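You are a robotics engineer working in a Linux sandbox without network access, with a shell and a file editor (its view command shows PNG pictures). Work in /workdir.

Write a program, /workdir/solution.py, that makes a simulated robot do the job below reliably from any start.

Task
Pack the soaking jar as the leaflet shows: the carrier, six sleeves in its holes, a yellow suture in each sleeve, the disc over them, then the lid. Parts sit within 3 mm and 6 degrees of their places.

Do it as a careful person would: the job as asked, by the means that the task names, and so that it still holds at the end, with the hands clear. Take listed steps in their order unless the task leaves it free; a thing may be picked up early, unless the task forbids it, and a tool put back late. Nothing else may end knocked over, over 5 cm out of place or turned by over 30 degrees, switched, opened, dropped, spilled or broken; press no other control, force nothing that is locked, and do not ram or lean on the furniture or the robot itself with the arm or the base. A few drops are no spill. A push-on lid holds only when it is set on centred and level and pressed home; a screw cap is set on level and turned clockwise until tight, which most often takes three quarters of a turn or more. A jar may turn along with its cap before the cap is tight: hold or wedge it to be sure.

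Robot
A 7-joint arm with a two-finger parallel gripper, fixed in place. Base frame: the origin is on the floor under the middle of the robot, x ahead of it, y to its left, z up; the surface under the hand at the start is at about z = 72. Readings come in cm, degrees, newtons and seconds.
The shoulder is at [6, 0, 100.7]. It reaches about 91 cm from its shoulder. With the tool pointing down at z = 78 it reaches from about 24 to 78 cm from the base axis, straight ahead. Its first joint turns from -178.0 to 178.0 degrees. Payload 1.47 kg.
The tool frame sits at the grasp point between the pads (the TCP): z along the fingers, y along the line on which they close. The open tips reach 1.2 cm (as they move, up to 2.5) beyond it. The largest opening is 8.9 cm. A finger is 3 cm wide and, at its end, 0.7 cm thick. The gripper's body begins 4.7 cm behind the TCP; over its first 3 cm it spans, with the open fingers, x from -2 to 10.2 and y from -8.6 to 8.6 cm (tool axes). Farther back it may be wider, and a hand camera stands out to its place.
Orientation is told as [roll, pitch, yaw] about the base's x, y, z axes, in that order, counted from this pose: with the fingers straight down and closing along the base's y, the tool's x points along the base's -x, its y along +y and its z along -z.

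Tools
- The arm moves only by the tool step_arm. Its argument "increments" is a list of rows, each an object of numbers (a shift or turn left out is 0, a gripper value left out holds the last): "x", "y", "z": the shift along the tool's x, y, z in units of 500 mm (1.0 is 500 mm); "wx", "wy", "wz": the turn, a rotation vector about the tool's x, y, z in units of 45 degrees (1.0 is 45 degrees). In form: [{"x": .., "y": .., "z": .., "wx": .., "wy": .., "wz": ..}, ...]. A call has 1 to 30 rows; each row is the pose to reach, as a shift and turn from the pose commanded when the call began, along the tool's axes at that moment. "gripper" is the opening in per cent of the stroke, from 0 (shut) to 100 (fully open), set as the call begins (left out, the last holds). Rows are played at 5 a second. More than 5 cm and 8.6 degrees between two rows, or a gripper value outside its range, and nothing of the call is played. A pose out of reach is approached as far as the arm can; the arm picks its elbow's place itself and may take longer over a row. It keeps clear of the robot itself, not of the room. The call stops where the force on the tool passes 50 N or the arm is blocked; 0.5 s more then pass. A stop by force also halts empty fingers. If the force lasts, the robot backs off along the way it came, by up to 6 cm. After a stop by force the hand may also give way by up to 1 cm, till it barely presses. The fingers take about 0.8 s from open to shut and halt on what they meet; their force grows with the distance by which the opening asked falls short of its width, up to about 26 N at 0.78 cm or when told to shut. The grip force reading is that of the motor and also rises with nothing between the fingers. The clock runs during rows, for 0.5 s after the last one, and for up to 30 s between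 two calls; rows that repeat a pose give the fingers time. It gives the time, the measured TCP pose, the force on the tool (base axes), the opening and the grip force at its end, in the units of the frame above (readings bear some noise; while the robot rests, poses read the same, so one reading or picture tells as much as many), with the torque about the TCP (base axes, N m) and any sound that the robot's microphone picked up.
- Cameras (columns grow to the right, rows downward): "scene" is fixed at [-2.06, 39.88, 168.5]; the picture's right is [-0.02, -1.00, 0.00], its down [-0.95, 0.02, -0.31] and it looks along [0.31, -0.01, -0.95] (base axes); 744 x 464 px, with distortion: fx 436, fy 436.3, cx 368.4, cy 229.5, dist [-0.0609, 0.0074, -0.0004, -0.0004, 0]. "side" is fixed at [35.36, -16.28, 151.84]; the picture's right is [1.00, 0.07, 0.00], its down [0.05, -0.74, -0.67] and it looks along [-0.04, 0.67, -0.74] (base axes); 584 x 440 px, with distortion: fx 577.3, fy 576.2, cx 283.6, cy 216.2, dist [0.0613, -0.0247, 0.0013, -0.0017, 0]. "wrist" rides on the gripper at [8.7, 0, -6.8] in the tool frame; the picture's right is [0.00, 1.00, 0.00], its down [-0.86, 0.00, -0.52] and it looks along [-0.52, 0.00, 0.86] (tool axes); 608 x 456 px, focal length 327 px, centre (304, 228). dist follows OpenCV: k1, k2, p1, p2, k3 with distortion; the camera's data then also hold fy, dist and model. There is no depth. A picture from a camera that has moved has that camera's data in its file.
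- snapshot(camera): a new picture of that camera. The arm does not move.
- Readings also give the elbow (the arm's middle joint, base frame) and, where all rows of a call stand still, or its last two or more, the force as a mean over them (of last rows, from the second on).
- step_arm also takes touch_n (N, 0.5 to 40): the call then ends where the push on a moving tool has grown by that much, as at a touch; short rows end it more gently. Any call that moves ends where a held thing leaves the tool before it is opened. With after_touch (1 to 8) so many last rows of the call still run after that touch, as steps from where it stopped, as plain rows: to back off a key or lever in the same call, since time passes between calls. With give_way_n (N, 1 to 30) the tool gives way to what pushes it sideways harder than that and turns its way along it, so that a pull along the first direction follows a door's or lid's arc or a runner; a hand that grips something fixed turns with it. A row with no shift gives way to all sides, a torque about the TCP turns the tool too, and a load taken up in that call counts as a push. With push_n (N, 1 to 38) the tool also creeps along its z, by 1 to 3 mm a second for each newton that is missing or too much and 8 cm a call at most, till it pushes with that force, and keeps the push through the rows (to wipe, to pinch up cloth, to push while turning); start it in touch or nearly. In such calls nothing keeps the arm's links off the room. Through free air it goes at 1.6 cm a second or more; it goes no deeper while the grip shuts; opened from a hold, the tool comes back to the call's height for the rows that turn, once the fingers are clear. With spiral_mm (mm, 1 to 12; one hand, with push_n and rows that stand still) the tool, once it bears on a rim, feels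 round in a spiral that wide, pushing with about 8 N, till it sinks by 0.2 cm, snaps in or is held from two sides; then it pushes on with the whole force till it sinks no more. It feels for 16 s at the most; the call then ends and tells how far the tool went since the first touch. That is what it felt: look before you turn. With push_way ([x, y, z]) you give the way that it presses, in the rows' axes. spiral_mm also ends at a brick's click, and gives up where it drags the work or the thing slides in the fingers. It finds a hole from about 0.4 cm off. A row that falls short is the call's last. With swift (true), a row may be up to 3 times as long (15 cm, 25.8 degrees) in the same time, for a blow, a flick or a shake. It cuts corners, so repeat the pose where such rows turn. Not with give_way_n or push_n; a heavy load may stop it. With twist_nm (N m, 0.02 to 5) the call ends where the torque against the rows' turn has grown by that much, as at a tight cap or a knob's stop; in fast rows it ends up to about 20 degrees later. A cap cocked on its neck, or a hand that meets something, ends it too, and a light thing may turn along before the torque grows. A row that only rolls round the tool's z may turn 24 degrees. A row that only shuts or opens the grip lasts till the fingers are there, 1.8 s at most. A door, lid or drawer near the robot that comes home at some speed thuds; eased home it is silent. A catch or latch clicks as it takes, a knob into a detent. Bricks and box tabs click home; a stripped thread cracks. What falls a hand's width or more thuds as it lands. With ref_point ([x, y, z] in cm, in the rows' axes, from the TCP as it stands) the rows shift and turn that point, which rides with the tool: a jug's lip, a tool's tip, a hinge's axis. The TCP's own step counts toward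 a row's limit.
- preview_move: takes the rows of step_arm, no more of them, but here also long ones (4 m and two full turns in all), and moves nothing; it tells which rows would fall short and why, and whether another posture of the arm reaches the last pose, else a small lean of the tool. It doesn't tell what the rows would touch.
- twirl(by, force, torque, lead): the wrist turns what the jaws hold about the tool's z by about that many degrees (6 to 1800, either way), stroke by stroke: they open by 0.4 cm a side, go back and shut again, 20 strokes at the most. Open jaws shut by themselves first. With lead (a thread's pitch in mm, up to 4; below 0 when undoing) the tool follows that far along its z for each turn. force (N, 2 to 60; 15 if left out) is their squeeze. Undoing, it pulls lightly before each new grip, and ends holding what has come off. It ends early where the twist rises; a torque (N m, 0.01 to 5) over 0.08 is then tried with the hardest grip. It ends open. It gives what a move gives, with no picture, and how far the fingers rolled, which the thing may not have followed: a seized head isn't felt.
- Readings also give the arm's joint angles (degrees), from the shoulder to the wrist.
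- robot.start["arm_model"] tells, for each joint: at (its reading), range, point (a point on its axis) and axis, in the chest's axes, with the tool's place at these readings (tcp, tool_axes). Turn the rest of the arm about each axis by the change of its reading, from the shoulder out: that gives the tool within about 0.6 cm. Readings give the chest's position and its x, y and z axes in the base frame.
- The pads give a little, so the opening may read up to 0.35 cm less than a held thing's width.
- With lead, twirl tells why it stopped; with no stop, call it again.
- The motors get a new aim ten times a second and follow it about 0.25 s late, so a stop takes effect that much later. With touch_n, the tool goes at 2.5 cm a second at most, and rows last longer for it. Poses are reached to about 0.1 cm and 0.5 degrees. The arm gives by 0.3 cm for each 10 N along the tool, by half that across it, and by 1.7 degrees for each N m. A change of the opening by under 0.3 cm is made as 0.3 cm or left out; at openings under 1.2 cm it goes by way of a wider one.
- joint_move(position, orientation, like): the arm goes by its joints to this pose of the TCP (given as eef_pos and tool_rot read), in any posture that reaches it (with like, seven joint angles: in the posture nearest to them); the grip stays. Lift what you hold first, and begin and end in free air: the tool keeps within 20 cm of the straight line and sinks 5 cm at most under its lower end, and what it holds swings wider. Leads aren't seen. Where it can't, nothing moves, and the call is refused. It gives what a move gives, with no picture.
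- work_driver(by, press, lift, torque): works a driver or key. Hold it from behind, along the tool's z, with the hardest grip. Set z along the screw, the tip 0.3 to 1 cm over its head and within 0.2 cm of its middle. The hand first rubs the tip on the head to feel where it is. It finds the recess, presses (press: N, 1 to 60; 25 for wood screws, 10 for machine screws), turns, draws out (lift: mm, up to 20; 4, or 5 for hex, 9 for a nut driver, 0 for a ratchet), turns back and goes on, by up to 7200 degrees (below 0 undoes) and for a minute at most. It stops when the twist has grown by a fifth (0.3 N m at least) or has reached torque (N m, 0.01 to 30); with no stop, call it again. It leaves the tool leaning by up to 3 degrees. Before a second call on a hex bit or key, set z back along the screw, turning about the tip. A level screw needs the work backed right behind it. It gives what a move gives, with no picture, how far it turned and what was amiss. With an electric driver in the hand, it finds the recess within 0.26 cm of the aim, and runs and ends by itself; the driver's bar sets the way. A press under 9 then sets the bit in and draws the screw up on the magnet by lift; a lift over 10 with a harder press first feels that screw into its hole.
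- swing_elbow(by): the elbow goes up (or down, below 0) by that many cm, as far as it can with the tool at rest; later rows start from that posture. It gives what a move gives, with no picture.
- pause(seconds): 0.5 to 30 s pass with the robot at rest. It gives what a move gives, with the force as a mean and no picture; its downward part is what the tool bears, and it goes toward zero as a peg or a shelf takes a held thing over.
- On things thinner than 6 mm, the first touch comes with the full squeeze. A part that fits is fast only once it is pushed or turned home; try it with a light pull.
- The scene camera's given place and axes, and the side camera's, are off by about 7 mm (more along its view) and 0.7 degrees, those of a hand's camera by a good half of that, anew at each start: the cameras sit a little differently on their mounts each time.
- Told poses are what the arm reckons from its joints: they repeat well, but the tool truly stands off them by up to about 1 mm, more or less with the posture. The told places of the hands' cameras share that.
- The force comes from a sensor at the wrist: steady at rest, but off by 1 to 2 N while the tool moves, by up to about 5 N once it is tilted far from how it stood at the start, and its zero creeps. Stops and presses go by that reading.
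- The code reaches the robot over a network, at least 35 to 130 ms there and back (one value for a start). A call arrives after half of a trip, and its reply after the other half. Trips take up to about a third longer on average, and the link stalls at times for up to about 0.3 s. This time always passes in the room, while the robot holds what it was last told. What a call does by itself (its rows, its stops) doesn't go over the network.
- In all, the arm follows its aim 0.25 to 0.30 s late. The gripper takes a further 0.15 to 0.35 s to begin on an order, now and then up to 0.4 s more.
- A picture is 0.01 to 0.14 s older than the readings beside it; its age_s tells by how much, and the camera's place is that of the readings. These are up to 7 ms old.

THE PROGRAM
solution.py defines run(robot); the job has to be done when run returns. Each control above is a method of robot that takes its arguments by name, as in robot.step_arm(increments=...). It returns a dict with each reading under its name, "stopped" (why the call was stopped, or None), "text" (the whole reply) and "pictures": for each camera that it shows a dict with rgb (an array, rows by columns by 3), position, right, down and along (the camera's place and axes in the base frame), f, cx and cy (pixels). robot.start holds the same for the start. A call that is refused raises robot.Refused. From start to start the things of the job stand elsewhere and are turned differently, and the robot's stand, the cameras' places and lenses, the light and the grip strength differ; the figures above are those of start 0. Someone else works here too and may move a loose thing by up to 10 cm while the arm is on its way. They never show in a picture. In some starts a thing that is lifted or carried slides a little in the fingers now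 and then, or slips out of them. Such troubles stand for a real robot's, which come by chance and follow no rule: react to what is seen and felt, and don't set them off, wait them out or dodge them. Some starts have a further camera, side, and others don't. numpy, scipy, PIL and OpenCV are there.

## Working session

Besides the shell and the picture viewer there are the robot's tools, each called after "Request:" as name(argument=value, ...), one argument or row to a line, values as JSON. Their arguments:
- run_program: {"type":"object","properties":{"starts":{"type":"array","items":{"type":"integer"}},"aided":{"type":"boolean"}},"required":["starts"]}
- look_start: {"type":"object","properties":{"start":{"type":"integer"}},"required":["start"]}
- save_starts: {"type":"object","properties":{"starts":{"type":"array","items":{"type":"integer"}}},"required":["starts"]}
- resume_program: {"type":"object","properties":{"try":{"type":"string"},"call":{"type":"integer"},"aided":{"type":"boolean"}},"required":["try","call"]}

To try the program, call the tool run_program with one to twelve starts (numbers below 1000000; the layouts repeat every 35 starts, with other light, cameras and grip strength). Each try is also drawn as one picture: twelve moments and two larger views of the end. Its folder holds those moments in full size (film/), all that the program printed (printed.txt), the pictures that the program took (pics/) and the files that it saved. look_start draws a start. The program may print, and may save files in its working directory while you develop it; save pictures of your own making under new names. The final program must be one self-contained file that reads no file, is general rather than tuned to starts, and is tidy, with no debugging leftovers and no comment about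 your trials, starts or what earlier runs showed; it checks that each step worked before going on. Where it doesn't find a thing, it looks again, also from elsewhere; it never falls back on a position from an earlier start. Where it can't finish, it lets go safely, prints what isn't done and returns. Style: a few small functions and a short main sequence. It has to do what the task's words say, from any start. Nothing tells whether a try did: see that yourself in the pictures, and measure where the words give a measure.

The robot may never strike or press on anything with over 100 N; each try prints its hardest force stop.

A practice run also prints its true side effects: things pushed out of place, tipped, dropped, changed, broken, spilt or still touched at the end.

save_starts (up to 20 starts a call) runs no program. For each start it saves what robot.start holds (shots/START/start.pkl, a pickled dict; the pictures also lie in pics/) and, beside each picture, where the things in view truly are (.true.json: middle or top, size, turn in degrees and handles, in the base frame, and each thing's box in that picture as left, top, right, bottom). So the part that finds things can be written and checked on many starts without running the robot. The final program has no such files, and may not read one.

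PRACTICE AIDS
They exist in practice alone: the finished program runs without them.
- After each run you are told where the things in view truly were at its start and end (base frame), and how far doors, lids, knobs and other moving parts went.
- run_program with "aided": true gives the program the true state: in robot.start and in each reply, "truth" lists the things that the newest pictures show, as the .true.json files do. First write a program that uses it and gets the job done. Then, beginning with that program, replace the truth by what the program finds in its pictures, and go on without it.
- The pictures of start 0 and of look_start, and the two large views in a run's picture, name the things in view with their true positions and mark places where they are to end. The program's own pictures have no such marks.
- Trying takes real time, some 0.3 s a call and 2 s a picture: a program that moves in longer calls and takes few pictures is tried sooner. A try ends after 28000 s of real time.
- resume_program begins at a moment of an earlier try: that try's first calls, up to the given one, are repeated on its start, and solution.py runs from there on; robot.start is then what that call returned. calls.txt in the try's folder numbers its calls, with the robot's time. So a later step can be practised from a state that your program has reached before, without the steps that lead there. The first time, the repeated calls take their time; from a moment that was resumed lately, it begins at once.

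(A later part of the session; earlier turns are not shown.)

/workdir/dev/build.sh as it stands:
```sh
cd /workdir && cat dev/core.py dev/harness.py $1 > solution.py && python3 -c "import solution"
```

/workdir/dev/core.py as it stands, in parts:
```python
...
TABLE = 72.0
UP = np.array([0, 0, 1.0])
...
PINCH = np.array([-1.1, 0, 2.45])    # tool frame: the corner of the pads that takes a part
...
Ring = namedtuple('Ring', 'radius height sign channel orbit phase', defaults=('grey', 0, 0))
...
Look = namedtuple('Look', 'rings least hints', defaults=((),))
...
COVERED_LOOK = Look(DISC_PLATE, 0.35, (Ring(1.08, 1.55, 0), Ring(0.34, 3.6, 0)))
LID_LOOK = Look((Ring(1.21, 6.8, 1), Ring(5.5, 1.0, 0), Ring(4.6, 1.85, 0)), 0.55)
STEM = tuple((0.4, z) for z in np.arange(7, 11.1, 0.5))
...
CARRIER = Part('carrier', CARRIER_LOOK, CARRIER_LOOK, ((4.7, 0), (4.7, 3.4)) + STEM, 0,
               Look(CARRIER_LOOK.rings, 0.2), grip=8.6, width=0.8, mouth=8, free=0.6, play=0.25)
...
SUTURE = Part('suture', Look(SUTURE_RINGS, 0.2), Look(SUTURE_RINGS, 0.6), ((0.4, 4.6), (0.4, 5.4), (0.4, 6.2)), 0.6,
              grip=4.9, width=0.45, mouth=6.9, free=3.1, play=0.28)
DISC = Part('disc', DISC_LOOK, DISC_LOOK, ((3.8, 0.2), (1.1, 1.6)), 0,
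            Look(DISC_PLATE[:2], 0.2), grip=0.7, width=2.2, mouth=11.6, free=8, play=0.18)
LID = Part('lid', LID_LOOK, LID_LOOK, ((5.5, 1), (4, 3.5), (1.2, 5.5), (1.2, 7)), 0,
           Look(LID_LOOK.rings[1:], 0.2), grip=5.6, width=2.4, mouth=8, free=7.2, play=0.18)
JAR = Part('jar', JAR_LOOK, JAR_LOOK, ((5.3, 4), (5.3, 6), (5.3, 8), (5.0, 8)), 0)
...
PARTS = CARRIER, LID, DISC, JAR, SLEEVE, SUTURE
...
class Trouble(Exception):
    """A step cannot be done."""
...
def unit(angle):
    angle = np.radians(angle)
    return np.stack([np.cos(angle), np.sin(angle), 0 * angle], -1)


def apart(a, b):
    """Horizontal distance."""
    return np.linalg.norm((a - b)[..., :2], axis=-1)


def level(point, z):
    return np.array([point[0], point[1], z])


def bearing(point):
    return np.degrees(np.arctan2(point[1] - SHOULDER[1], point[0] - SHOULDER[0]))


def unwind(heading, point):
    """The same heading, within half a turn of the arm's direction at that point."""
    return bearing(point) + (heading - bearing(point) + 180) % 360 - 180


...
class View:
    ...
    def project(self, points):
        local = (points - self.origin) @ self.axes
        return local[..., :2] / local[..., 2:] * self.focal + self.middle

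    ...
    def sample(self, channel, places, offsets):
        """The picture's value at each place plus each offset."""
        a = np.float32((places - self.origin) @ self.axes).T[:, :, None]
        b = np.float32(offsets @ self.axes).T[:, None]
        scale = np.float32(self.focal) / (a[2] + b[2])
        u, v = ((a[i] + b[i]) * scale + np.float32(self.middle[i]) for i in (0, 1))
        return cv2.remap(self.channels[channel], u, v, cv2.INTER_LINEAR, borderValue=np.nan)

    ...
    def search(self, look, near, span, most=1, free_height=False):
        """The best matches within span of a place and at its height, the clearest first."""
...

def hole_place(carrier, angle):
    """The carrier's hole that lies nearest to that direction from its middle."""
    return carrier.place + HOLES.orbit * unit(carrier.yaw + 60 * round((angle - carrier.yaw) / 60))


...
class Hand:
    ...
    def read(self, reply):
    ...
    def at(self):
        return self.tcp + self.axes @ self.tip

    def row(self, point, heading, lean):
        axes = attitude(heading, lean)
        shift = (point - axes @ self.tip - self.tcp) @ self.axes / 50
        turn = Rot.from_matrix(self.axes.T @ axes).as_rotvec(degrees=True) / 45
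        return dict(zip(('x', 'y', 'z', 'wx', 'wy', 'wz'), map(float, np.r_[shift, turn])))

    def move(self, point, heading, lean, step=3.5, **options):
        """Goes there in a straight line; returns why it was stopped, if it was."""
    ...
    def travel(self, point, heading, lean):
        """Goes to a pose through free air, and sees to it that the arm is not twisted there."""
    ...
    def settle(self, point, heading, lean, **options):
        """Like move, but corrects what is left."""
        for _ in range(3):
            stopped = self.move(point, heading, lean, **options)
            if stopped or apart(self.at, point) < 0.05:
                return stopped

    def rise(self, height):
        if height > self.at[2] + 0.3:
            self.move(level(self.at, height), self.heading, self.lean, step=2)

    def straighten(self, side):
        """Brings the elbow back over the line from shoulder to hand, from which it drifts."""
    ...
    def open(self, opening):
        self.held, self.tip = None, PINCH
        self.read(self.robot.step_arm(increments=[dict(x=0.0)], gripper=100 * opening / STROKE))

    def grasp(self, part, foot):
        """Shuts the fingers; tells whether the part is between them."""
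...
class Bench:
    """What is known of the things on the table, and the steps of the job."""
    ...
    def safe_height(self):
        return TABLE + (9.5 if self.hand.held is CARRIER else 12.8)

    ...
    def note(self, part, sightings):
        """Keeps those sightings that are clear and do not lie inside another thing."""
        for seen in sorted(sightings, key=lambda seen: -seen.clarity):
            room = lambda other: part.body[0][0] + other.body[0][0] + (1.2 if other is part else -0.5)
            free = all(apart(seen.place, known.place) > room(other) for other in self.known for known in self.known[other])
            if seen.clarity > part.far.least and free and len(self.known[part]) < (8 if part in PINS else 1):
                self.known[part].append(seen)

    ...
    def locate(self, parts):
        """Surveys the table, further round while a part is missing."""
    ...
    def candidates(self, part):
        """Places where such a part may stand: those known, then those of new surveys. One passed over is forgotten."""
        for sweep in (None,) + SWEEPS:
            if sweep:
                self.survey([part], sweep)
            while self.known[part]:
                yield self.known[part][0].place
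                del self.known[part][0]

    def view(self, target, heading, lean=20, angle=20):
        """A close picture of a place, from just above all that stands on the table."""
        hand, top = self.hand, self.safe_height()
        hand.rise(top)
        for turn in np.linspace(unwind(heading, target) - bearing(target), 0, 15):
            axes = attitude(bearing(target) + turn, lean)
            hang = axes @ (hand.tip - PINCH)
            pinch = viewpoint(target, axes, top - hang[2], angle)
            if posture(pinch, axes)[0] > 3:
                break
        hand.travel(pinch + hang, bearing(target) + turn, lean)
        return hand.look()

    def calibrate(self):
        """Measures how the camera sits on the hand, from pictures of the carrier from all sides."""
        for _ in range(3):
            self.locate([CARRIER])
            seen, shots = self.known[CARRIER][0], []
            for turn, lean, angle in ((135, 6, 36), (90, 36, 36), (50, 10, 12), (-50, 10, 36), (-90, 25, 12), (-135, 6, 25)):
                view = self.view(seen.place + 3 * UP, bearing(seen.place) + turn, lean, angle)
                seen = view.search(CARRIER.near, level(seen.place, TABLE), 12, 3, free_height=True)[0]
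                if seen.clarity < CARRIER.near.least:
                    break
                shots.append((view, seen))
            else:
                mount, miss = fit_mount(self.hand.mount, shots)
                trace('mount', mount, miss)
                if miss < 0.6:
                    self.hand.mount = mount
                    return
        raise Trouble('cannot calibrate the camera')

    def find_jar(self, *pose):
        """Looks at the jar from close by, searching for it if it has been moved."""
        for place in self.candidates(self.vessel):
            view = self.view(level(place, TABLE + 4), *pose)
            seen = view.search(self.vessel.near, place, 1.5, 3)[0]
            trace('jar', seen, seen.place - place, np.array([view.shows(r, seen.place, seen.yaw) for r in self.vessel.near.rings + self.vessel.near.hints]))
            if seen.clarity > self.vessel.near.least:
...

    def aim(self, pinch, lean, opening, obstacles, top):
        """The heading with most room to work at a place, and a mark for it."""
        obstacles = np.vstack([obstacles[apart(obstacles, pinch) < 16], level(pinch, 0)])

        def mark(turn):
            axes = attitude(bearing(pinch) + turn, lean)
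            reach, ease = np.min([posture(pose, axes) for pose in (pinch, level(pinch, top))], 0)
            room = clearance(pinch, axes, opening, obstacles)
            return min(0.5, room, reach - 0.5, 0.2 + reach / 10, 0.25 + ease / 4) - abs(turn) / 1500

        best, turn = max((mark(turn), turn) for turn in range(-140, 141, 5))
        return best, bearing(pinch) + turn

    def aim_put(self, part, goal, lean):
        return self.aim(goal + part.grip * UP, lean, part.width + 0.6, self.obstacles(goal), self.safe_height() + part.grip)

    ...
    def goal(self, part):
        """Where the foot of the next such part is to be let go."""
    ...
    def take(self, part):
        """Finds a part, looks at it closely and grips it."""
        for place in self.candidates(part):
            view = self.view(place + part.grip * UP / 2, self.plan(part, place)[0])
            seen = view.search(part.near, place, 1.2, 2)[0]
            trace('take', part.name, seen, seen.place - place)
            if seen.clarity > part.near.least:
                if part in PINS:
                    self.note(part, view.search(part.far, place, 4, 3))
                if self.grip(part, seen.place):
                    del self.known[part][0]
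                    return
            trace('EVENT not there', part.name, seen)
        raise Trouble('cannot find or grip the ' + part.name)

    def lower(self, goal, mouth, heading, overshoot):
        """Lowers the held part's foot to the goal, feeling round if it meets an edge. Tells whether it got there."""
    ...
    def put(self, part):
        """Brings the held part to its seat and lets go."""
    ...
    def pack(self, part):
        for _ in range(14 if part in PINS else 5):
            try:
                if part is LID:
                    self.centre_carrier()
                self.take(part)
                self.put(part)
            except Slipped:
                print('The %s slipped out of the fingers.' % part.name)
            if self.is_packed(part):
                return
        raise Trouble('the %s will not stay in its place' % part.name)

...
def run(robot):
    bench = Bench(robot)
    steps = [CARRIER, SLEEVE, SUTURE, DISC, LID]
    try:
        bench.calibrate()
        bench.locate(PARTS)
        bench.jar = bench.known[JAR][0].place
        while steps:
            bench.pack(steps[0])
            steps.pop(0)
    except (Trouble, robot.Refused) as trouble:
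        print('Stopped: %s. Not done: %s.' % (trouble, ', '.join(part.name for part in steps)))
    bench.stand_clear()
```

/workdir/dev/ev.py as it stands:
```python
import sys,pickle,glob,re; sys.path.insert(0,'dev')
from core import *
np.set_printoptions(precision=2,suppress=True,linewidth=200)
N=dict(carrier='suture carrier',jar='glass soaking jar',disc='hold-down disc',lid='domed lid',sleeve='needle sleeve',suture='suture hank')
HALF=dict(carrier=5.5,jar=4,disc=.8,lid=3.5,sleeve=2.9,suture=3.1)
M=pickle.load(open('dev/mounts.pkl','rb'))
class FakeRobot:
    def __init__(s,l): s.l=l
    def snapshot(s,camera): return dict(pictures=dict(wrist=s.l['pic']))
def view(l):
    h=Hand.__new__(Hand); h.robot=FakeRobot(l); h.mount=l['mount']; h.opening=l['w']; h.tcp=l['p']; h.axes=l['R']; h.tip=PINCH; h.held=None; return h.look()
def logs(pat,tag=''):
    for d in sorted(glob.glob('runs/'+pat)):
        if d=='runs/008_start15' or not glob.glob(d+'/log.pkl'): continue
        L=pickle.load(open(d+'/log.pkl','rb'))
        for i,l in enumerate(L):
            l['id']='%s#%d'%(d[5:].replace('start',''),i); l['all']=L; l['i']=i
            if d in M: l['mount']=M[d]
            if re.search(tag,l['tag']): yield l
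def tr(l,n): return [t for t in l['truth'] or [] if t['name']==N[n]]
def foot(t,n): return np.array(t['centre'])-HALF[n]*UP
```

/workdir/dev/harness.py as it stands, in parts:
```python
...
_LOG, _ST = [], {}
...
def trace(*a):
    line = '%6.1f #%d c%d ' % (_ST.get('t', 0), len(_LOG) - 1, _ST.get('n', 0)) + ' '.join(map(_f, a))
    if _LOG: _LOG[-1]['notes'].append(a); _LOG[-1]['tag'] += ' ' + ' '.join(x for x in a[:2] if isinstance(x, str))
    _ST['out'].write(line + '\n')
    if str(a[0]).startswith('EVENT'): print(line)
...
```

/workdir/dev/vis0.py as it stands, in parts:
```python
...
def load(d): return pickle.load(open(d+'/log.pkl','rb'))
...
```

```bash
cd /workdir; cat > dev/t20.py <<'EOF'
import sys; sys.path.insert(0,'dev')
from ev import *
def rods(view, near, span):
    steps = np.arange(-span, span, 0.06)
    yellow = np.nan_to_num(view.sample('yellow', near + np.outer(steps, unit(0)), np.outer(steps, unit(90))))
    count, labels, stats, _ = cv2.connectedComponentsWithStats(np.uint8(yellow > TH))
    out=[]
    for label in np.flatnonzero((stats[:,4] > 100)&(stats[:,4] < 5000)):
        points = near[:2] + steps[np.argwhere(labels == label)]
        weight = yellow[labels == label]
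        middle = np.average(points, 0, weight)
        along, across = ((points - middle) @ (axes:=np.linalg.svd(points - middle, full_matrices=False)[2]).T).T
        out.append((np.ptp(along), np.ptp(across), (along.max()+along.min())/2, middle, np.degrees(np.arctan2(axes[0,1],axes[0,0])), weight.max(), np.median(weight)))
    return out
for TH in (4,10):
  print('TH',TH)
  for l in logs('017*','lying|sweep'):
    T=[t for t in tr(l,'suture') if t.get('tilt',0)>60 and 72<t['centre'][2]<73]
    if not T: continue
    v=view(l)
    print(l['id'],l['tag'][:12],T[0]['centre'],T[0]['yaw'],T[0]['tilt'])
    for r in rods(v, level(v.origin,TABLE+.23),32):
        if 4<r[0]<9: print('     len %.2f wid %.2f skew %.2f'%r[:3], r[3], '%.0f max %.0f med %.0f'%r[4:])
EOF
python3 dev/t20.py; python3 - <<'EOF'
import pickle
s=pickle.load(open('/workdir/shots/0/start.pkl','rb'))
print([ (j['at'],j['range']) for j in s['arm_model']['joints']] if 'joints' in s['arm_model'] else s['arm_model'])
EOF
```

```text
TH 4
017_28#21  sweep [56.3, 15.7, 72.2] 130.0 89
     len 5.82 wid 0.68 skew -0.51 [56.72 16.25] 42 max 72 med 27
     len 6.26 wid 2.99 skew -0.84 [64.19  3.52] 106 max 62 med 29
017_28#22  sweep [56.3, 15.7, 72.2] 130.0 89
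017_28#23  sweep [56.3, 15.7, 72.2] 130.0 89
017_28#24  sweep [56.3, 15.7, 72.2] 130.0 89
017_28#25  sweep EVENT [56.3, 15.7, 72.2] 130.0 89
017_28#26  sweep [56.3, 15.7, 72.2] 130.0 89
017_28#27  sweep [56.3, 15.7, 72.2] 130.0 89
017_28#28  sweep [56.3, 15.7, 72.2] 130.0 89
017_28#29  sweep [56.3, 15.7, 72.2] 130.0 89
     len 5.78 wid 0.64 skew -0.66 [56.83 16.13] 42 max 60 med 22
017_28#30  lying sutur [56.3, 15.7, 72.2] 130.0 89
     len 5.82 wid 0.89 skew 0.26 [38.72 25.28] -28 max 91 med 39
     len 5.99 wid 0.56 skew -0.44 [56.64 16.06] 42 max 100 med 44
017_28#31  lying sutur [56.3, 15.7, 72.2] 130.0 89
     len 4.55 wid 0.55 skew -0.27 [57.  16.4] 42 max 87 med 44
017_29#21  sweep [55.1, 33.4, 72.2] -136.0 89
     len 4.10 wid 0.75 skew 0.32 [46.68 37.21] -59 max 59 med 25
     len 5.82 wid 0.69 skew -0.16 [54.99 33.53] -46 max 63 med 29
017_29#22  sweep [55.1, 33.4, 72.2] -136.0 89
     len 5.73 wid 0.61 skew -0.18 [55.09 33.37] -46 max 53 med 25
017_29#23  sweep [55.1, 33.4, 72.2] -136.0 89
017_29#24  sweep [55.1, 33.4, 72.2] -136.0 89
017_29#25  sweep [55.1, 33.4, 72.2] -136.0 89
017_29#26  sweep [55.1, 33.4, 72.2] -136.0 89
017_29#27  sweep [55.1, 33.4, 72.2] -136.0 89
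     len 5.77 wid 0.65 skew -0.07 [55.17 33.57] -46 max 51 med 27
017_29#28  sweep [55.1, 33.4, 72.2] -136.0 89
     len 5.73 wid 0.65 skew -0.16 [55.25 33.35] -46 max 50 med 24
017_29#29  sweep [55.1, 33.4, 72.2] -136.0 89
017_29#30  lying sutur [55.1, 33.4, 72.2] -136.0 89
     len 5.90 wid 0.57 skew -0.16 [55.17 33.33] -46 max 76 med 40
017_29#31  lying sutur [55.1, 33.4, 72.2] -136.0 89
     len 5.90 wid 0.55 skew -0.13 [55.17 33.37] -46 max 81 med 43
017_31#21  sweep [40.7, 37.7, 72.2] -85.0 89
     len 4.05 wid 0.73 skew 0.33 [28.29 36.78] -27 max 53 med 22
     len 5.86 wid 0.71 skew 0.19 [40.56 37.67] 6 max 59 med 28
     len 4.04 wid 1.34 skew 0.45 [53.13 14.75] 59 max 59 med 31
     len 5.98 wid 4.49 skew -0.89 [59.35 19.05] 124 max 97 med 46
017_31#22  sweep [40.7, 37.7, 72.2] -85.0 89
     len 5.51 wid 0.62 skew 0.52 [40.08 37.66] 7 max 48 med 20
     len 5.22 wid 2.38 skew 0.66 [59.45 19.39] -34 max 57 med 37
017_31#23  sweep [40.7, 37.7, 72.2] -85.0 89
017_31#24  sweep [40.7, 37.7, 72.2] -85.0 89
017_31#25  sweep EVENT [40.7, 37.7, 72.2] -85.0 89
017_31#26  sweep strai [40.7, 37.7, 72.2] -85.0 89
     len 7.83 wid 0.83 skew -0.24 [34.5  32.67] -42 max 59 med 25
017_31#27  sweep [40.7, 37.7, 72.2] -85.0 89
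     len 5.76 wid 0.73 skew 0.13 [40.63 37.53] 7 max 62 med 31
017_31#28  sweep [40.7, 37.7, 72.2] -85.0 89
     len 5.63 wid 0.64 skew 0.28 [40.38 37.51] 7 max 45 med 21
017_31#29  sweep [40.7, 37.7, 72.2] -85.0 89
017_31#30  lying sutur [40.7, 37.7, 72.2] -85.0 89
     len 5.93 wid 0.60 skew 0.20 [40.52 37.63] 7 max 86 med 47
     len 7.65 wid 5.02 skew 0.95 [59.09 18.28] -18 max 118 med 54
017_31#31  lying sutur [40.7, 37.7, 72.2] -85.0 89
     len 5.92 wid 0.59 skew 0.20 [40.45 37.62] 7 max 95 med 48
TH 10
017_28#21  sweep [56.3, 15.7, 72.2] 130.0 89
     len 5.70 wid 0.59 skew -0.52 [56.74 16.26] 42 max 72 med 32
     len 6.10 wid 2.90 skew -0.85 [64.18  3.53] 105 max 62 med 33
017_28#22  sweep [56.3, 15.7, 72.2] 130.0 89
017_28#23  sweep [56.3, 15.7, 72.2] 130.0 89
017_28#24  sweep [56.3, 15.7, 72.2] 130.0 89
017_28#25  sweep EVENT [56.3, 15.7, 72.2] 130.0 89
017_28#26  sweep [56.3, 15.7, 72.2] 130.0 89
017_28#27  sweep [56.3, 15.7, 72.2] 130.0 89
017_28#28  sweep [56.3, 15.7, 72.2] 130.0 89
017_28#29  sweep [56.3, 15.7, 72.2] 130.0 89
     len 5.66 wid 0.56 skew -0.68 [56.86 16.16] 42 max 60 med 25
017_28#30  lying sutur [56.3, 15.7, 72.2] 130.0 89
     len 5.77 wid 0.81 skew 0.24 [38.71 25.28] -27 max 91 med 42
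     len 5.91 wid 0.51 skew -0.45 [56.65 16.06] 42 max 100 med 48
017_28#31  lying sutur [56.3, 15.7, 72.2] 130.0 89
     len 4.50 wid 0.50 skew -0.26 [57.01 16.41] 42 max 87 med 47
017_29#21  sweep [55.1, 33.4, 72.2] -136.0 89
     len 5.69 wid 0.60 skew -0.15 [54.99 33.53] -46 max 63 med 34
017_29#22  sweep [55.1, 33.4, 72.2] -136.0 89
     len 5.64 wid 0.52 skew -0.18 [55.1  33.36] -46 max 53 med 29
017_29#23  sweep [55.1, 33.4, 72.2] -136.0 89
017_29#24  sweep [55.1, 33.4, 72.2] -136.0 89
017_29#25  sweep [55.1, 33.4, 72.2] -136.0 89
017_29#26  sweep [55.1, 33.4, 72.2] -136.0 89
017_29#27  sweep [55.1, 33.4, 72.2] -136.0 89
     len 5.69 wid 0.56 skew -0.08 [55.18 33.56] -46 max 51 med 30
017_29#28  sweep [55.1, 33.4, 72.2] -136.0 89
     len 5.60 wid 0.52 skew -0.16 [55.26 33.34] -46 max 50 med 29
017_29#29  sweep [55.1, 33.4, 72.2] -136.0 89
017_29#30  lying sutur [55.1, 33.4, 72.2] -136.0 89
     len 5.86 wid 0.51 skew -0.14 [55.17 33.33] -46 max 76 med 44
017_29#31  lying sutur [55.1, 33.4, 72.2] -136.0 89
     len 5.82 wid 0.52 skew -0.13 [55.17 33.37] -46 max 81 med 48
017_31#21  sweep [40.7, 37.7, 72.2] -85.0 89
     len 5.69 wid 0.61 skew 0.17 [40.55 37.67] 7 max 59 med 32
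     len 5.83 wid 4.44 skew -0.89 [59.34 19.07] 124 max 97 med 48
017_31#22  sweep [40.7, 37.7, 72.2] -85.0 89
     len 5.32 wid 0.52 skew 0.54 [40.03 37.65] 7 max 48 med 24
     len 5.11 wid 2.31 skew 0.68 [59.44 19.39] -34 max 57 med 39
017_31#23  sweep [40.7, 37.7, 72.2] -85.0 89
017_31#24  sweep [40.7, 37.7, 72.2] -85.0 89
017_31#25  sweep EVENT [40.7, 37.7, 72.2] -85.0 89
017_31#26  sweep strai [40.7, 37.7, 72.2] -85.0 89
     len 7.74 wid 0.71 skew -0.26 [34.51 32.66] -42 max 59 med 29
017_31#27  sweep [40.7, 37.7, 72.2] -85.0 89
     len 5.63 wid 0.60 skew 0.14 [40.62 37.53] 7 max 62 med 36
017_31#28  sweep [40.7, 37.7, 72.2] -85.0 89
     len 5.50 wid 0.53 skew 0.30 [40.36 37.51] 7 max 45 med 24
017_31#29  sweep [40.7, 37.7, 72.2] -85.0 89
017_31#30  lying sutur [40.7, 37.7, 72.2] -85.0 89
     len 5.86 wid 0.53 skew 0.22 [40.52 37.63] 7 max 86 med 52
     len 7.59 wid 5.02 skew 0.97 [59.09 18.29] -17 max 118 med 56
017_31#31  lying sutur [40.7, 37.7, 72.2] -85.0 89
     len 5.86 wid 0.52 skew 0.22 [40.44 37.62] 7 max 95 med 53
{'at': [60.63, -2.97, 0.47, 101.74, 0.01, 81.25, -118.88], 'range': [[-175.0, 175.0], [-116.0, 118.0], [-175.0, 175.0], [-3.0, 181.0], [-175.0, 175.0], [-95.0, 178.0], [-175.0, 175.0]], 'point': [[6.0, 0.0, 0.0], [6.0, 0.0, 0.0], [5.25, -1.33, 29.26], [7.79, 3.27, 29.53], [24.72, 33.94, 31.97], [24.72, 33.94, 31.97], [28.39, 40.59, 22.27]], 'axis': [[0.0, 0.0, 1.0], [-0.8715, 0.4904, 0.0], [-0.0254, -0.0452, 0.9987], [-0.8755, 0.4832, -0.0004], [0.4776, 0.8652, -0.1524], [-0.8755, 0.4833, -0.0002], [0.0, -0.0003, -1.0]], 'slides': [False, False, False, False, False, False, False], 'tcp': [28.39, 40.58, 7.29], 'tool_axes': [[-1.0, 0.0003, 0.0], [0.0003, 1.0, -0.0003], [0.0, -0.0003, -1.0]]}
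```

```bash
cd /workdir; cat > dev/t21.py <<'EOF'
import sys; sys.path.insert(0,'dev')
from ev import *
rows=[]
for l in logs('017*','lying'):
    T=[t for t in tr(l,'suture') if t.get('tilt',0)>60 and 72<t['centre'][2]<73]
    v=view(l); c=np.array(T[0]['centre']); a={'28':42,'29':-46,'31':7}[l['id'][4:6]]
    s=np.arange(-4,4,.01); q=np.arange(-.8,.8,.01)
    P=c+q[:,None,None]*unit(a+90)+s[None,:,None]*unit(a); uv=v.project(P).astype(np.float32)
    im=cv2.remap(l['pic']['rgb'],uv[...,0],uv[...,1],cv2.INTER_CUBIC); rows.append(im)
    y=np.nan_to_num(v.sample('yellow',c+np.outer(np.arange(-3.4,3.41,.4),unit(a)),np.outer(q,unit(a+90))))
    print(l['id'],(y.sum(1)*.01).round(0),'\n   w',((y>y.max(1,keepdims=True)/2).sum(1)*.01), T[0])
cv2.imwrite('dev/m.png',np.vstack(rows)[...,::-1])
EOF
python3 dev/t21.py
```

```text
017_28#30 [ 0.  0. 13. 16. 16. 14. 16. 20. 23. 23. 25. 27. 30. 33. 33. 29.  5.  0.] 
   w [0.   0.09 0.25 0.26 0.28 0.27 0.28 0.31 0.32 0.32 0.33 0.34 0.33 0.34 0.33 0.3  0.18 0.  ] {'name': 'suture hank', 'centre': [56.3, 15.7, 72.2], 'size': [0.5, 0.5, 6.2], 'yaw': 130.0, 'tilt': 89, 'foot_top_z': [71.8, 72.5]}
017_28#31 [ 0.  0. 15.  0.  0.  4. 11. 18. 20. 23. 24. 26. 23. 28. 28. 23.  2.  0.] 
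   w [0.   0.   0.22 0.   0.   0.18 0.26 0.31 0.33 0.33 0.33 0.35 0.35 0.34 0.34 0.3  0.14 0.  ] {'name': 'suture hank', 'centre': [56.3, 15.7, 72.2], 'size': [0.5, 0.5, 6.2], 'yaw': 130.0, 'tilt': 89, 'foot_top_z': [71.8, 72.5]}
017_29#30 [ 0.  2. 12. 16. 21. 19. 17. 21. 20. 22. 24. 27. 20. 22. 20. 16.  0.  0.] 
   w [0.   0.16 0.22 0.27 0.29 0.31 0.28 0.31 0.33 0.34 0.35 0.37 0.34 0.33 0.33 0.29 0.03 0.  ] {'name': 'suture hank', 'centre': [55.1, 33.4, 72.2], 'size': [0.5, 0.5, 6.2], 'yaw': -136.0, 'tilt': 89, 'foot_top_z': [71.8, 72.5]}
017_29#31 [ 0.  2. 11. 17. 21. 26. 22. 25. 25. 27. 24. 21. 22. 22. 23. 19.  0.  0.] 
   w [0.   0.17 0.23 0.27 0.3  0.32 0.31 0.34 0.35 0.36 0.35 0.36 0.34 0.32 0.33 0.28 0.04 0.  ] {'name': 'suture hank', 'centre': [55.1, 33.4, 72.2], 'size': [0.5, 0.5, 6.2], 'yaw': -136.0, 'tilt': 89, 'foot_top_z': [71.8, 72.5]}
017_31#30 [ 0.  0. 20. 27. 27. 28. 29. 28. 28. 25. 27. 23. 19. 19. 20. 15.  1.  0.] 
   w [0.   0.14 0.28 0.35 0.38 0.39 0.36 0.35 0.33 0.32 0.33 0.31 0.29 0.27 0.27 0.25 0.14 0.  ] {'name': 'suture hank', 'centre': [40.7, 37.7, 72.2], 'size': [0.5, 0.5, 6.2], 'yaw': -85.0, 'tilt': 89, 'foot_top_z': [71.8, 72.5]}
017_31#31 [ 0.  1. 25. 28. 29. 29. 28. 30. 32. 30. 28. 24. 22. 20. 20. 13.  0.  0.] 
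   w [0.   0.17 0.3  0.34 0.35 0.34 0.33 0.34 0.34 0.32 0.31 0.3  0.29 0.27 0.27 0.25 0.08 0.  ] {'name': 'suture hank', 'centre': [40.7, 37.7, 72.2], 'size': [0.5, 0.5, 6.2], 'yaw': -85.0, 'tilt': 89, 'foot_top_z': [71.8, 72.5]}
```

View /workdir/dev/m.png

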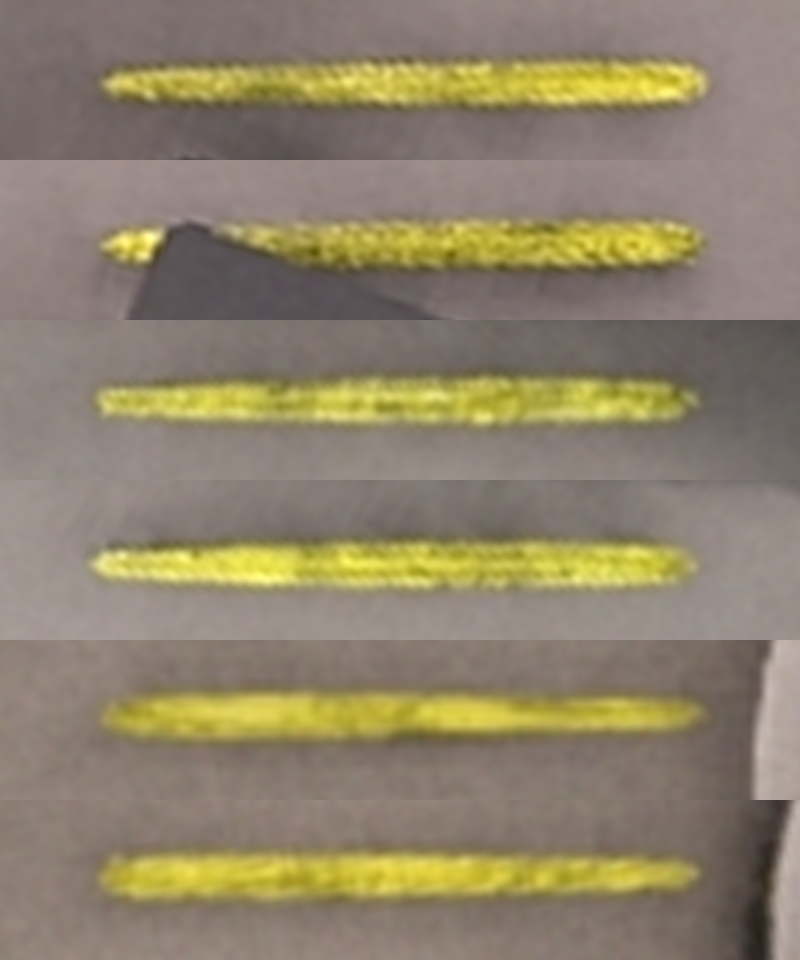

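```bash
cd /workdir; cp dev/core.py dev/core_v4.py; python3 - <<'EOF'
s=open('dev/core.py').read()
def rep(a,b):
    global s
    assert s.count(a)==1,(s.count(a),a); s=s.replace(a,b)
rep("""LID_LOOK = Look(""","""RACK_HOLE = Ring(0.38, 2.8, 1)
LID_LOOK = Look(""")
rep("""def hole_place(carrier, angle):""",'''def lying_sutures(view, near, span):
    """Yellow rods on the table within span of a place: the middle of each, and the heading to its thin foot."""
    steps, rods = np.arange(-span, span, 0.06), []
    yellow = view.sample('yellow', level(near, TABLE + 0.2) + np.outer(steps, unit(0)), np.outer(steps, unit(90)))
    _, labels, stats, _ = cv2.connectedComponentsWithStats(np.uint8(yellow > 10))
    for label in np.flatnonzero((stats[:, 4] > 400) & (stats[:, 4] < 1500)):
        points = near[:2] + steps[np.argwhere(labels == label)]
        axes = np.linalg.svd(points - points.mean(0), full_matrices=False)[2]
        along, across = axes @ points.T
        middle = (along.min() + along.max()) / 2
        if 5.3 < np.ptp(along) < 7 and np.ptp(across) < 0.8:
            x, y = axes[0] * np.sign(middle - along.mean())
            rods.append((level([middle, across.mean()] @ axes, TABLE), np.degrees(np.arctan2(y, x))))
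            trace('rod', rods[-1], np.ptp(along), np.ptp(across), middle - along.mean())
    return rods


def hole_place(carrier, angle):''')
rep("""                seen = view.search(CARRIER.near, level(seen.place, TABLE), 12, 3, free_height=True)[0]
""","""                seen = max((view.search(CARRIER.near, level(seen.place, TABLE + height), 12, 2, free_height=True)[0]
                            for height in (0, -1.2, 1.2)), key=lambda seen: seen.clarity)
                trace('calibrate', seen)
""")
rep("""    def aim(self, pinch, lean, opening, obstacles, top):
        \"\"\"The heading with most room to work at a place, and a mark for it.\"\"\"
        obstacles = np.vstack([obstacles[apart(obstacles, pinch) < 16], level(pinch, 0)])
""","""    def aim(self, pinch, lean, opening, obstacles, top, turns=range(-140, 141, 5)):
        \"\"\"The heading with most room to work at a place, and a mark for it.\"\"\"
        obstacles = np.vstack([obstacles[apart(obstacles, pinch) < 16 + abs(lean) / 8], level(pinch, 0)])
""")
rep("for turn in range(-140, 141, 5))\n","for turn in turns)\n")
rep('''        """Finds a part, looks at it closely and grips it."""''','''        """Finds a part, looks at it closely and grips it; tells whether it has one."""''')
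rep("""                    del self.known[part][0]
                    return
            trace('EVENT not there', part.name, seen)
        raise Trouble('cannot find or grip the ' + part.name)
""",'''                    del self.known[part][0]
                    return True
            trace('EVENT not there', part.name, seen)
        return False

    def grip_lying(self, pinch, heading, lean, tip):
        """Sets the fingertips down beside a lying suture and grips it. Tip: its point that leads, ahead of the pinch."""
        hand = self.hand
        if not hand.settle(level(pinch, TABLE + 3.7), heading, lean, touch_n=6):
            hand.move(level(pinch, TABLE - 0.3), heading, lean, step=0.2, touch_n=3)
        trace('touch', hand.at - level(pinch, TABLE), _ST['rep']['ft_force'])
        hand.move(hand.at + 0.1 * UP, heading, lean)
        trace('backed', hand.at - level(pinch, TABLE), _ST['rep']['ft_force'])
        return hand.grasp(SUTURE, hand.at + tip * unit(heading))

    def take_lying(self):
        """Finds a suture that lies on the table and grips it from above; tells whether it has one."""
        hand = self.hand
        for view in (view for sweep in SWEEPS for view in self.sweep(*sweep)):
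            for rough, _ in lying_sutures(view, view.origin, 32):
                for tip in (1.2, 2.8, -1.6):
                    for middle, heading in lying_sutures(self.view(rough, bearing(rough) + 60), rough, 6)[:1]:
                        pinch, obstacles = middle - tip * unit(heading), self.obstacles(middle)
                        turn = np.clip(unwind(heading, pinch) - bearing(pinch), -168, 168)
                        lean = max((4, 10, 16, 22), key=lambda lean: self.aim(pinch, lean, 1.6, obstacles, self.safe_height(), [turn])[0] - lean / 60)
                        trace('lying', middle, turn, lean)
                        hand.open(1.6)
                        hand.travel(level(pinch, hand.at[2]), bearing(pinch) + turn, lean)
                        if self.grip_lying(pinch, hand.heading, lean, tip):
                            return True
        return False

    def stand_up(self):
        """Stands a fallen suture in its rack: lays it on top, grips it anew from aslant, and tilts the hand over."""
        hand, home, slant = self.hand, level(self.homes[SUTURE], TABLE), 47
        hole = self.view(home + RACK_HOLE.height * UP, bearing(home) + 60).search(Look((RACK_HOLE,), 0), home, 4, 3)[0]
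        trace('hole', hole)
        if hole.clarity < 0.6 or not self.take_lying():
            raise Trouble('cannot find or grip the suture')
        top, seat, obstacles = hole.place + RACK_HOLE.height * UP, hole.place + UP, self.obstacles(home)
        heading = self.aim(top, slant, 1.6, obstacles, self.safe_height())[1]
        hand.rise(self.safe_height())
        hand.travel(level(top, hand.at[2]), heading, hand.lean)
        if not hand.settle(top + UP, heading, hand.lean, touch_n=6):
            hand.move(top - 0.5 * UP, heading, hand.lean, step=0.2, touch_n=2)
        trace('laid', hand.at - top, _ST['rep']['ft_force'])
        hand.open(1.3)
        if self.grip_lying(top - 2.2 * unit(heading), heading, slant, 5.3):
            hand.upright = slant - 90
            hand.rise(self.safe_height())
            heading = self.aim(seat + 5.3 * UP, hand.upright, 1.6, obstacles, self.safe_height() + 5.3)[1]
            self.lower(seat, top[2], heading, 0)
            hand.open(1.6)
            self.note(SUTURE, [hole._replace(place=hole.place + SUTURE.rest * UP)])
        hand.rise(TABLE + 20)
''')
rep("""                self.take(part)
                self.put(part)
""","""                if self.take(part):
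                    self.put(part)
                elif part is SUTURE and part in self.homes:
                    self.stand_up()
                else:
                    raise Trouble('cannot find or grip the ' + part.name)
""")
rep("""        bench.calibrate()
""","""        bench.hand.straighten(1)
        bench.calibrate()
""")
open('dev/core.py','w').write(s)
EOF
cat > dev/x_lying.py <<'EOF'

def _run(robot):
    b=Bench(robot); h=b.hand
    import glob
    key=min(_SEED,key=lambda k:abs(_SEED[k][0]-b.middle))
    _,h.mount,home=_SEED[key]; h.mount=np.array(h.mount); home=np.array(home)
    b.locate([JAR,LID,DISC,CARRIER]); b.jar=b.known[JAR][0].place
    b.homes[SUTURE]=home
    b.goal=lambda part: level(b.jar,75)
    b.stand_up()
    v=b.view(home+3*UP,bearing(home)+60,30,40); trace('after')
EOF
python3 - <<'EOF'
import sys; sys.path.insert(0,'/workdir/dev')
import pickle,numpy as np
from core import *
out={}
for st in (28,29,31):
    L=pickle.load(open(f'/workdir/runs/017_start{st}/log.pkl','rb'))
    homes=[n for l in L for n in l['notes'] if n[0]=='take' and n[1]=='suture']
    import json,glob
    j=json.load(open(sorted(glob.glob(f'/workdir/runs/017_start{st}/pics/*scene.json'))[0])) if glob.glob(f'/workdir/runs/017_start{st}/pics/*scene.json') else None
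    print(st,L[-1]['mount'],[np.round(h[2][1],2) for h in homes], j and (j['position'],j['along']))
EOF
ls runs/017_start28 | head -20; tail -3 runs/017_start28/calls.txt | cut -c1-200
```

```text
28 [-0.62533825  0.25226475  0.06640081  0.10559687  0.42283357  0.27097662] [array([53.56, 17.68, 72.6 ]), array([45.41, 21.72, 72.6 ]), array([50.63, 19.12, 72.6 ])] ([22.1, 16.38, 174.64], [0.0853, 0.269, -0.9593])
29 [-0.10590472  0.18949111  0.33034527  0.06098632  0.18474678 -0.27238923] [array([53.42, 29.54, 72.6 ]), array([51.17, 31.62, 72.6 ]), array([46.68, 35.68, 72.6 ])] ([50.54, 16.02, 170.15], [-0.1043, 0.268, -0.9577])
31 [-0.38126117  0.20677245 -0.52145622 -0.17113814  0.25714945  0.47618561] [array([36.39, 30.96, 72.6 ]), array([34.14, 32.97, 72.6 ]), array([38.63, 28.86, 72.6 ])] ([4.92, 42.62, 174.3], [0.1984, -0.0297, -0.9797])
calls.txt
film
film.png
joints.txt
log.pkl
out.txt
pics
printed.txt
solution.py
133 264.6 s snapshot
134 268.7 s step_arm
135 268.8 s snapshot
```

```bash
cd /workdir; python3 - <<'EOF'
s=open('dev/core.py').read()
a="""            for rough, _ in lying_sutures(view, view.origin, 32):
"""
b="""            for rough in (rough for rough, _ in lying_sutures(view, view.origin, 32) if apart(rough, self.jar) > 7):
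"""
assert a in s; open('dev/core.py','w').write(s.replace(a,b))
EOF
cat > dev/x_lying.py <<'EOF'

def _run(robot):
    b=Bench(robot); h=b.hand; rng=np.random.default_rng(abs(int(robot.start['eef_pos'][0]*100)))
    h.straighten(1); b.calibrate(); b.locate(PARTS); b.jar=b.known[JAR][0].place
    b.goal=lambda part: level(b.jar,75)
    def tojar():
        h.rise(TABLE+13); h.travel(level(b.jar,TABLE+13),b.aim_put(SUTURE,b.goal(SUTURE),h.lean)[1],h.lean); h.move(level(b.jar,TABLE+5),h.heading,h.lean); h.open(1.6)
    for i in range(6):
        if not b.take(SUTURE): break
        if i<3: tojar(); continue
        h.rise(TABLE+9); p=b.homes[SUTURE]+unit(b.middle+rng.uniform(-30,30))*rng.uniform(3.5,5)
        h.move(level(p,TABLE+9),h.heading,h.lean); h.move(level(p,TABLE+1.5),h.heading,h.lean,touch_n=3); 
        h.move(h.at,h.heading+rng.uniform(-20,20),h.lean+rng.uniform(-12,12),touch_n=3)
        h.held=None; r=h.row(h.at+8*UP,h.heading,h.lean)
        h.read(robot.step_arm(increments=[{k:v*f for k,v in r.items()} for f in (.02,.04,.3,.6,1)],gripper=30)); h.tip=PINCH
    for i in range(4):
        try:
            b.known[SUTURE]=[]
            b.stand_up()
            v=b.view(b.homes[SUTURE]+3*UP,bearing(b.homes[SUTURE])+60,30,40); trace('after')
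            print('after',[(t['centre'],t.get('tilt')) for t in _LOG[-1]['truth'] or [] if t['name']=='suture hank' and apart(np.array(t['centre']),b.jar)>6])
            if b.known[SUTURE] and b.take(SUTURE): tojar()
        except Slipped: pass
        except Trouble as e: print(e); break
EOF
sh dev/build.sh dev/x_lying.py
```

```text
(no output)
```

Request:
run_program(
  starts=[26,28],
  aided=true,
)

```text
start 26: the program ran to its end; ended at 580 s after 300 calls; force stops 0; side effects: none; picture: runs/018_start26/film.png
truly, at the start (base frame, cm): suture carrier middle [29.6, 41.2, 77.5], turned 32.0 degrees; needle sleeve middle [9.7, 56.9, 75.5], turned -42.0 degrees; needle sleeve middle [12.0, 54.9, 75.5], turned -42.0 degrees; needle sleeve middle [14.2, 52.9, 75.5], turned -42.0 degrees; needle sleeve middle [16.4, 50.9, 75.5], turned -42.0 degrees; needle sleeve middle [18.7, 48.9, 75.5], turned -42.0 degrees; needle sleeve middle [20.9, 46.9, 75.5], turned -42.0 degrees; suture hank middle [40.8, 35.9, 75.7], turned -70.0 degrees; suture hank middle [41.8, 33.1, 75.7], turned -70.0 degrees; suture hank middle [42.8, 30.3, 75.7], turned -70.0 degrees; suture hank middle [43.8, 27.5, 75.7], turned -70.0 degrees; suture hank middle [44.9, 24.6, 75.7], turned -70.0 degrees; suture hank middle [45.9, 21.8, 75.7], turned -70.0 degrees; hold-down disc middle [22.4, 61.1, 72.8], turned 37.0 degrees; glass soaking jar middle [43.3, 50.6, 76.0], turned 27.0 degrees; domed lid middle [60.2, 36.6, 75.5], turned 16.0 degrees
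truly, at the end (base frame, cm): suture carrier middle [29.6, 41.2, 77.5], turned 32.0 degrees; needle sleeve middle [9.7, 56.9, 75.5], turned -42.0 degrees; needle sleeve middle [12.0, 54.9, 75.5], turned -42.0 degrees; needle sleeve middle [14.2, 52.9, 75.5], turned -42.0 degrees; needle sleeve middle [16.4, 50.9, 75.5], turned -42.0 degrees; needle sleeve middle [18.7, 48.9, 75.5], turned -42.0 degrees; needle sleeve middle [20.9, 46.9, 75.5], turned -42.0 degrees; suture hank middle [43.8, 50.4, 72.8], turned -71.0 degrees; suture hank middle [46.2, 34.4, 72.2], turned -168.0 degrees; suture hank middle [45.8, 31.8, 72.2], turned -145.0 degrees; suture hank middle [48.0, 34.0, 72.2], turned -138.0 degrees; suture hank middle [44.3, 48.5, 72.8], turned 128.0 degrees; suture hank middle [41.4, 51.4, 72.8], turned 158.0 degrees; hold-down disc middle [22.4, 61.1, 72.8], turned 37.0 degrees; glass soaking jar middle [43.3, 50.6, 76.0], turned 27.0 degrees; domed lid middle [60.2, 36.6, 75.5], turned 16.0 degrees
 368.6 #31 c185 EVENT straighten 51.10 51.10
 505.5 #40 c256 EVENT travel True -70.10 [-0.11 -0.06 -0.03]
cannot find or grip the suture
real 415 s, 49 pictures

start 28: the program ran to its end; ended at 920 s after 443 calls; force stops 0; side effects: none; picture: runs/018_start28/film.png
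truly, at the start (base frame, cm): suture carrier middle [32.0, 36.1, 77.5], turned -66.0 degrees; needle sleeve middle [11.7, 54.5, 75.5], turned -49.0 degrees; needle sleeve middle [13.6, 52.3, 75.5], turned -49.0 degrees; needle sleeve middle [15.6, 50.0, 75.5], turned -49.0 degrees; needle sleeve middle [17.6, 47.8, 75.5], turned -49.0 degrees; needle sleeve middle [19.6, 45.5, 75.5], turned -49.0 degrees; needle sleeve middle [21.6, 43.3, 75.5], turned -49.0 degrees; suture hank middle [40.2, 24.4, 75.7], turned -27.0 degrees; suture hank middle [42.9, 23.0, 75.7], turned -27.0 degrees; suture hank middle [45.6, 21.7, 75.7], turned -27.0 degrees; suture hank middle [48.3, 20.3, 75.7], turned -27.0 degrees; suture hank middle [51.0, 19.0, 75.7], turned -27.0 degrees; suture hank middle [53.6, 17.6, 75.7], turned -27.0 degrees; hold-down disc middle [37.4, 58.2, 72.8], turned 163.0 degrees; glass soaking jar middle [48.5, 48.0, 76.0], turned 172.0 degrees; domed lid middle [61.5, 31.2, 75.5], turned -155.0 degrees
truly, at the end (base frame, cm): suture carrier middle [32.0, 36.1, 77.5], turned -66.0 degrees; needle sleeve middle [11.7, 54.5, 75.5], turned -49.0 degrees; needle sleeve middle [13.6, 52.3, 75.5], turned -49.0 degrees; needle sleeve middle [15.6, 50.0, 75.5], turned -49.0 degrees; needle sleeve middle [17.6, 47.8, 75.5], turned -49.0 degrees; needle sleeve middle [19.6, 45.5, 75.5], turned -49.0 degrees; needle sleeve middle [21.6, 43.3, 75.5], turned -49.0 degrees; suture hank middle [43.9, 28.0, 72.2], turned -123.0 degrees; suture hank middle [43.1, 29.9, 72.2], turned 40.0 degrees; suture hank middle [47.9, 48.0, 72.8], turned 92.0 degrees; suture hank middle [47.6, 26.5, 72.2], turned 34.0 degrees; suture hank middle [47.3, 49.6, 72.8], turned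 -83.0 degrees; suture hank middle [48.7, 46.1, 73.0], turned 17.0 degrees; hold-down disc middle [37.4, 58.2, 72.8], turned 163.0 degrees; glass soaking jar middle [48.5, 48.0, 76.0], turned 172.0 degrees; domed lid middle [61.5, 31.2, 75.5], turned -155.0 degrees
 158.2 #17 c72 EVENT not there suture <0.19 [69.15 10.39 72.6 ] 0.4>
 195.4 #19 c89 EVENT travel True 103.90 [ 0.01 -0.03  0.02]
 228.1 #19 c102 EVENT travel True -108.80 [0.03 0.   0.01]
 570.1 #41 c292 EVENT straighten 57.30 57.30
 581.8 #43 c298 EVENT travel True -91.30 [-0.04  0.01 -0.12]
cannot find or grip the suture
real 610 s, 62 pictures
```

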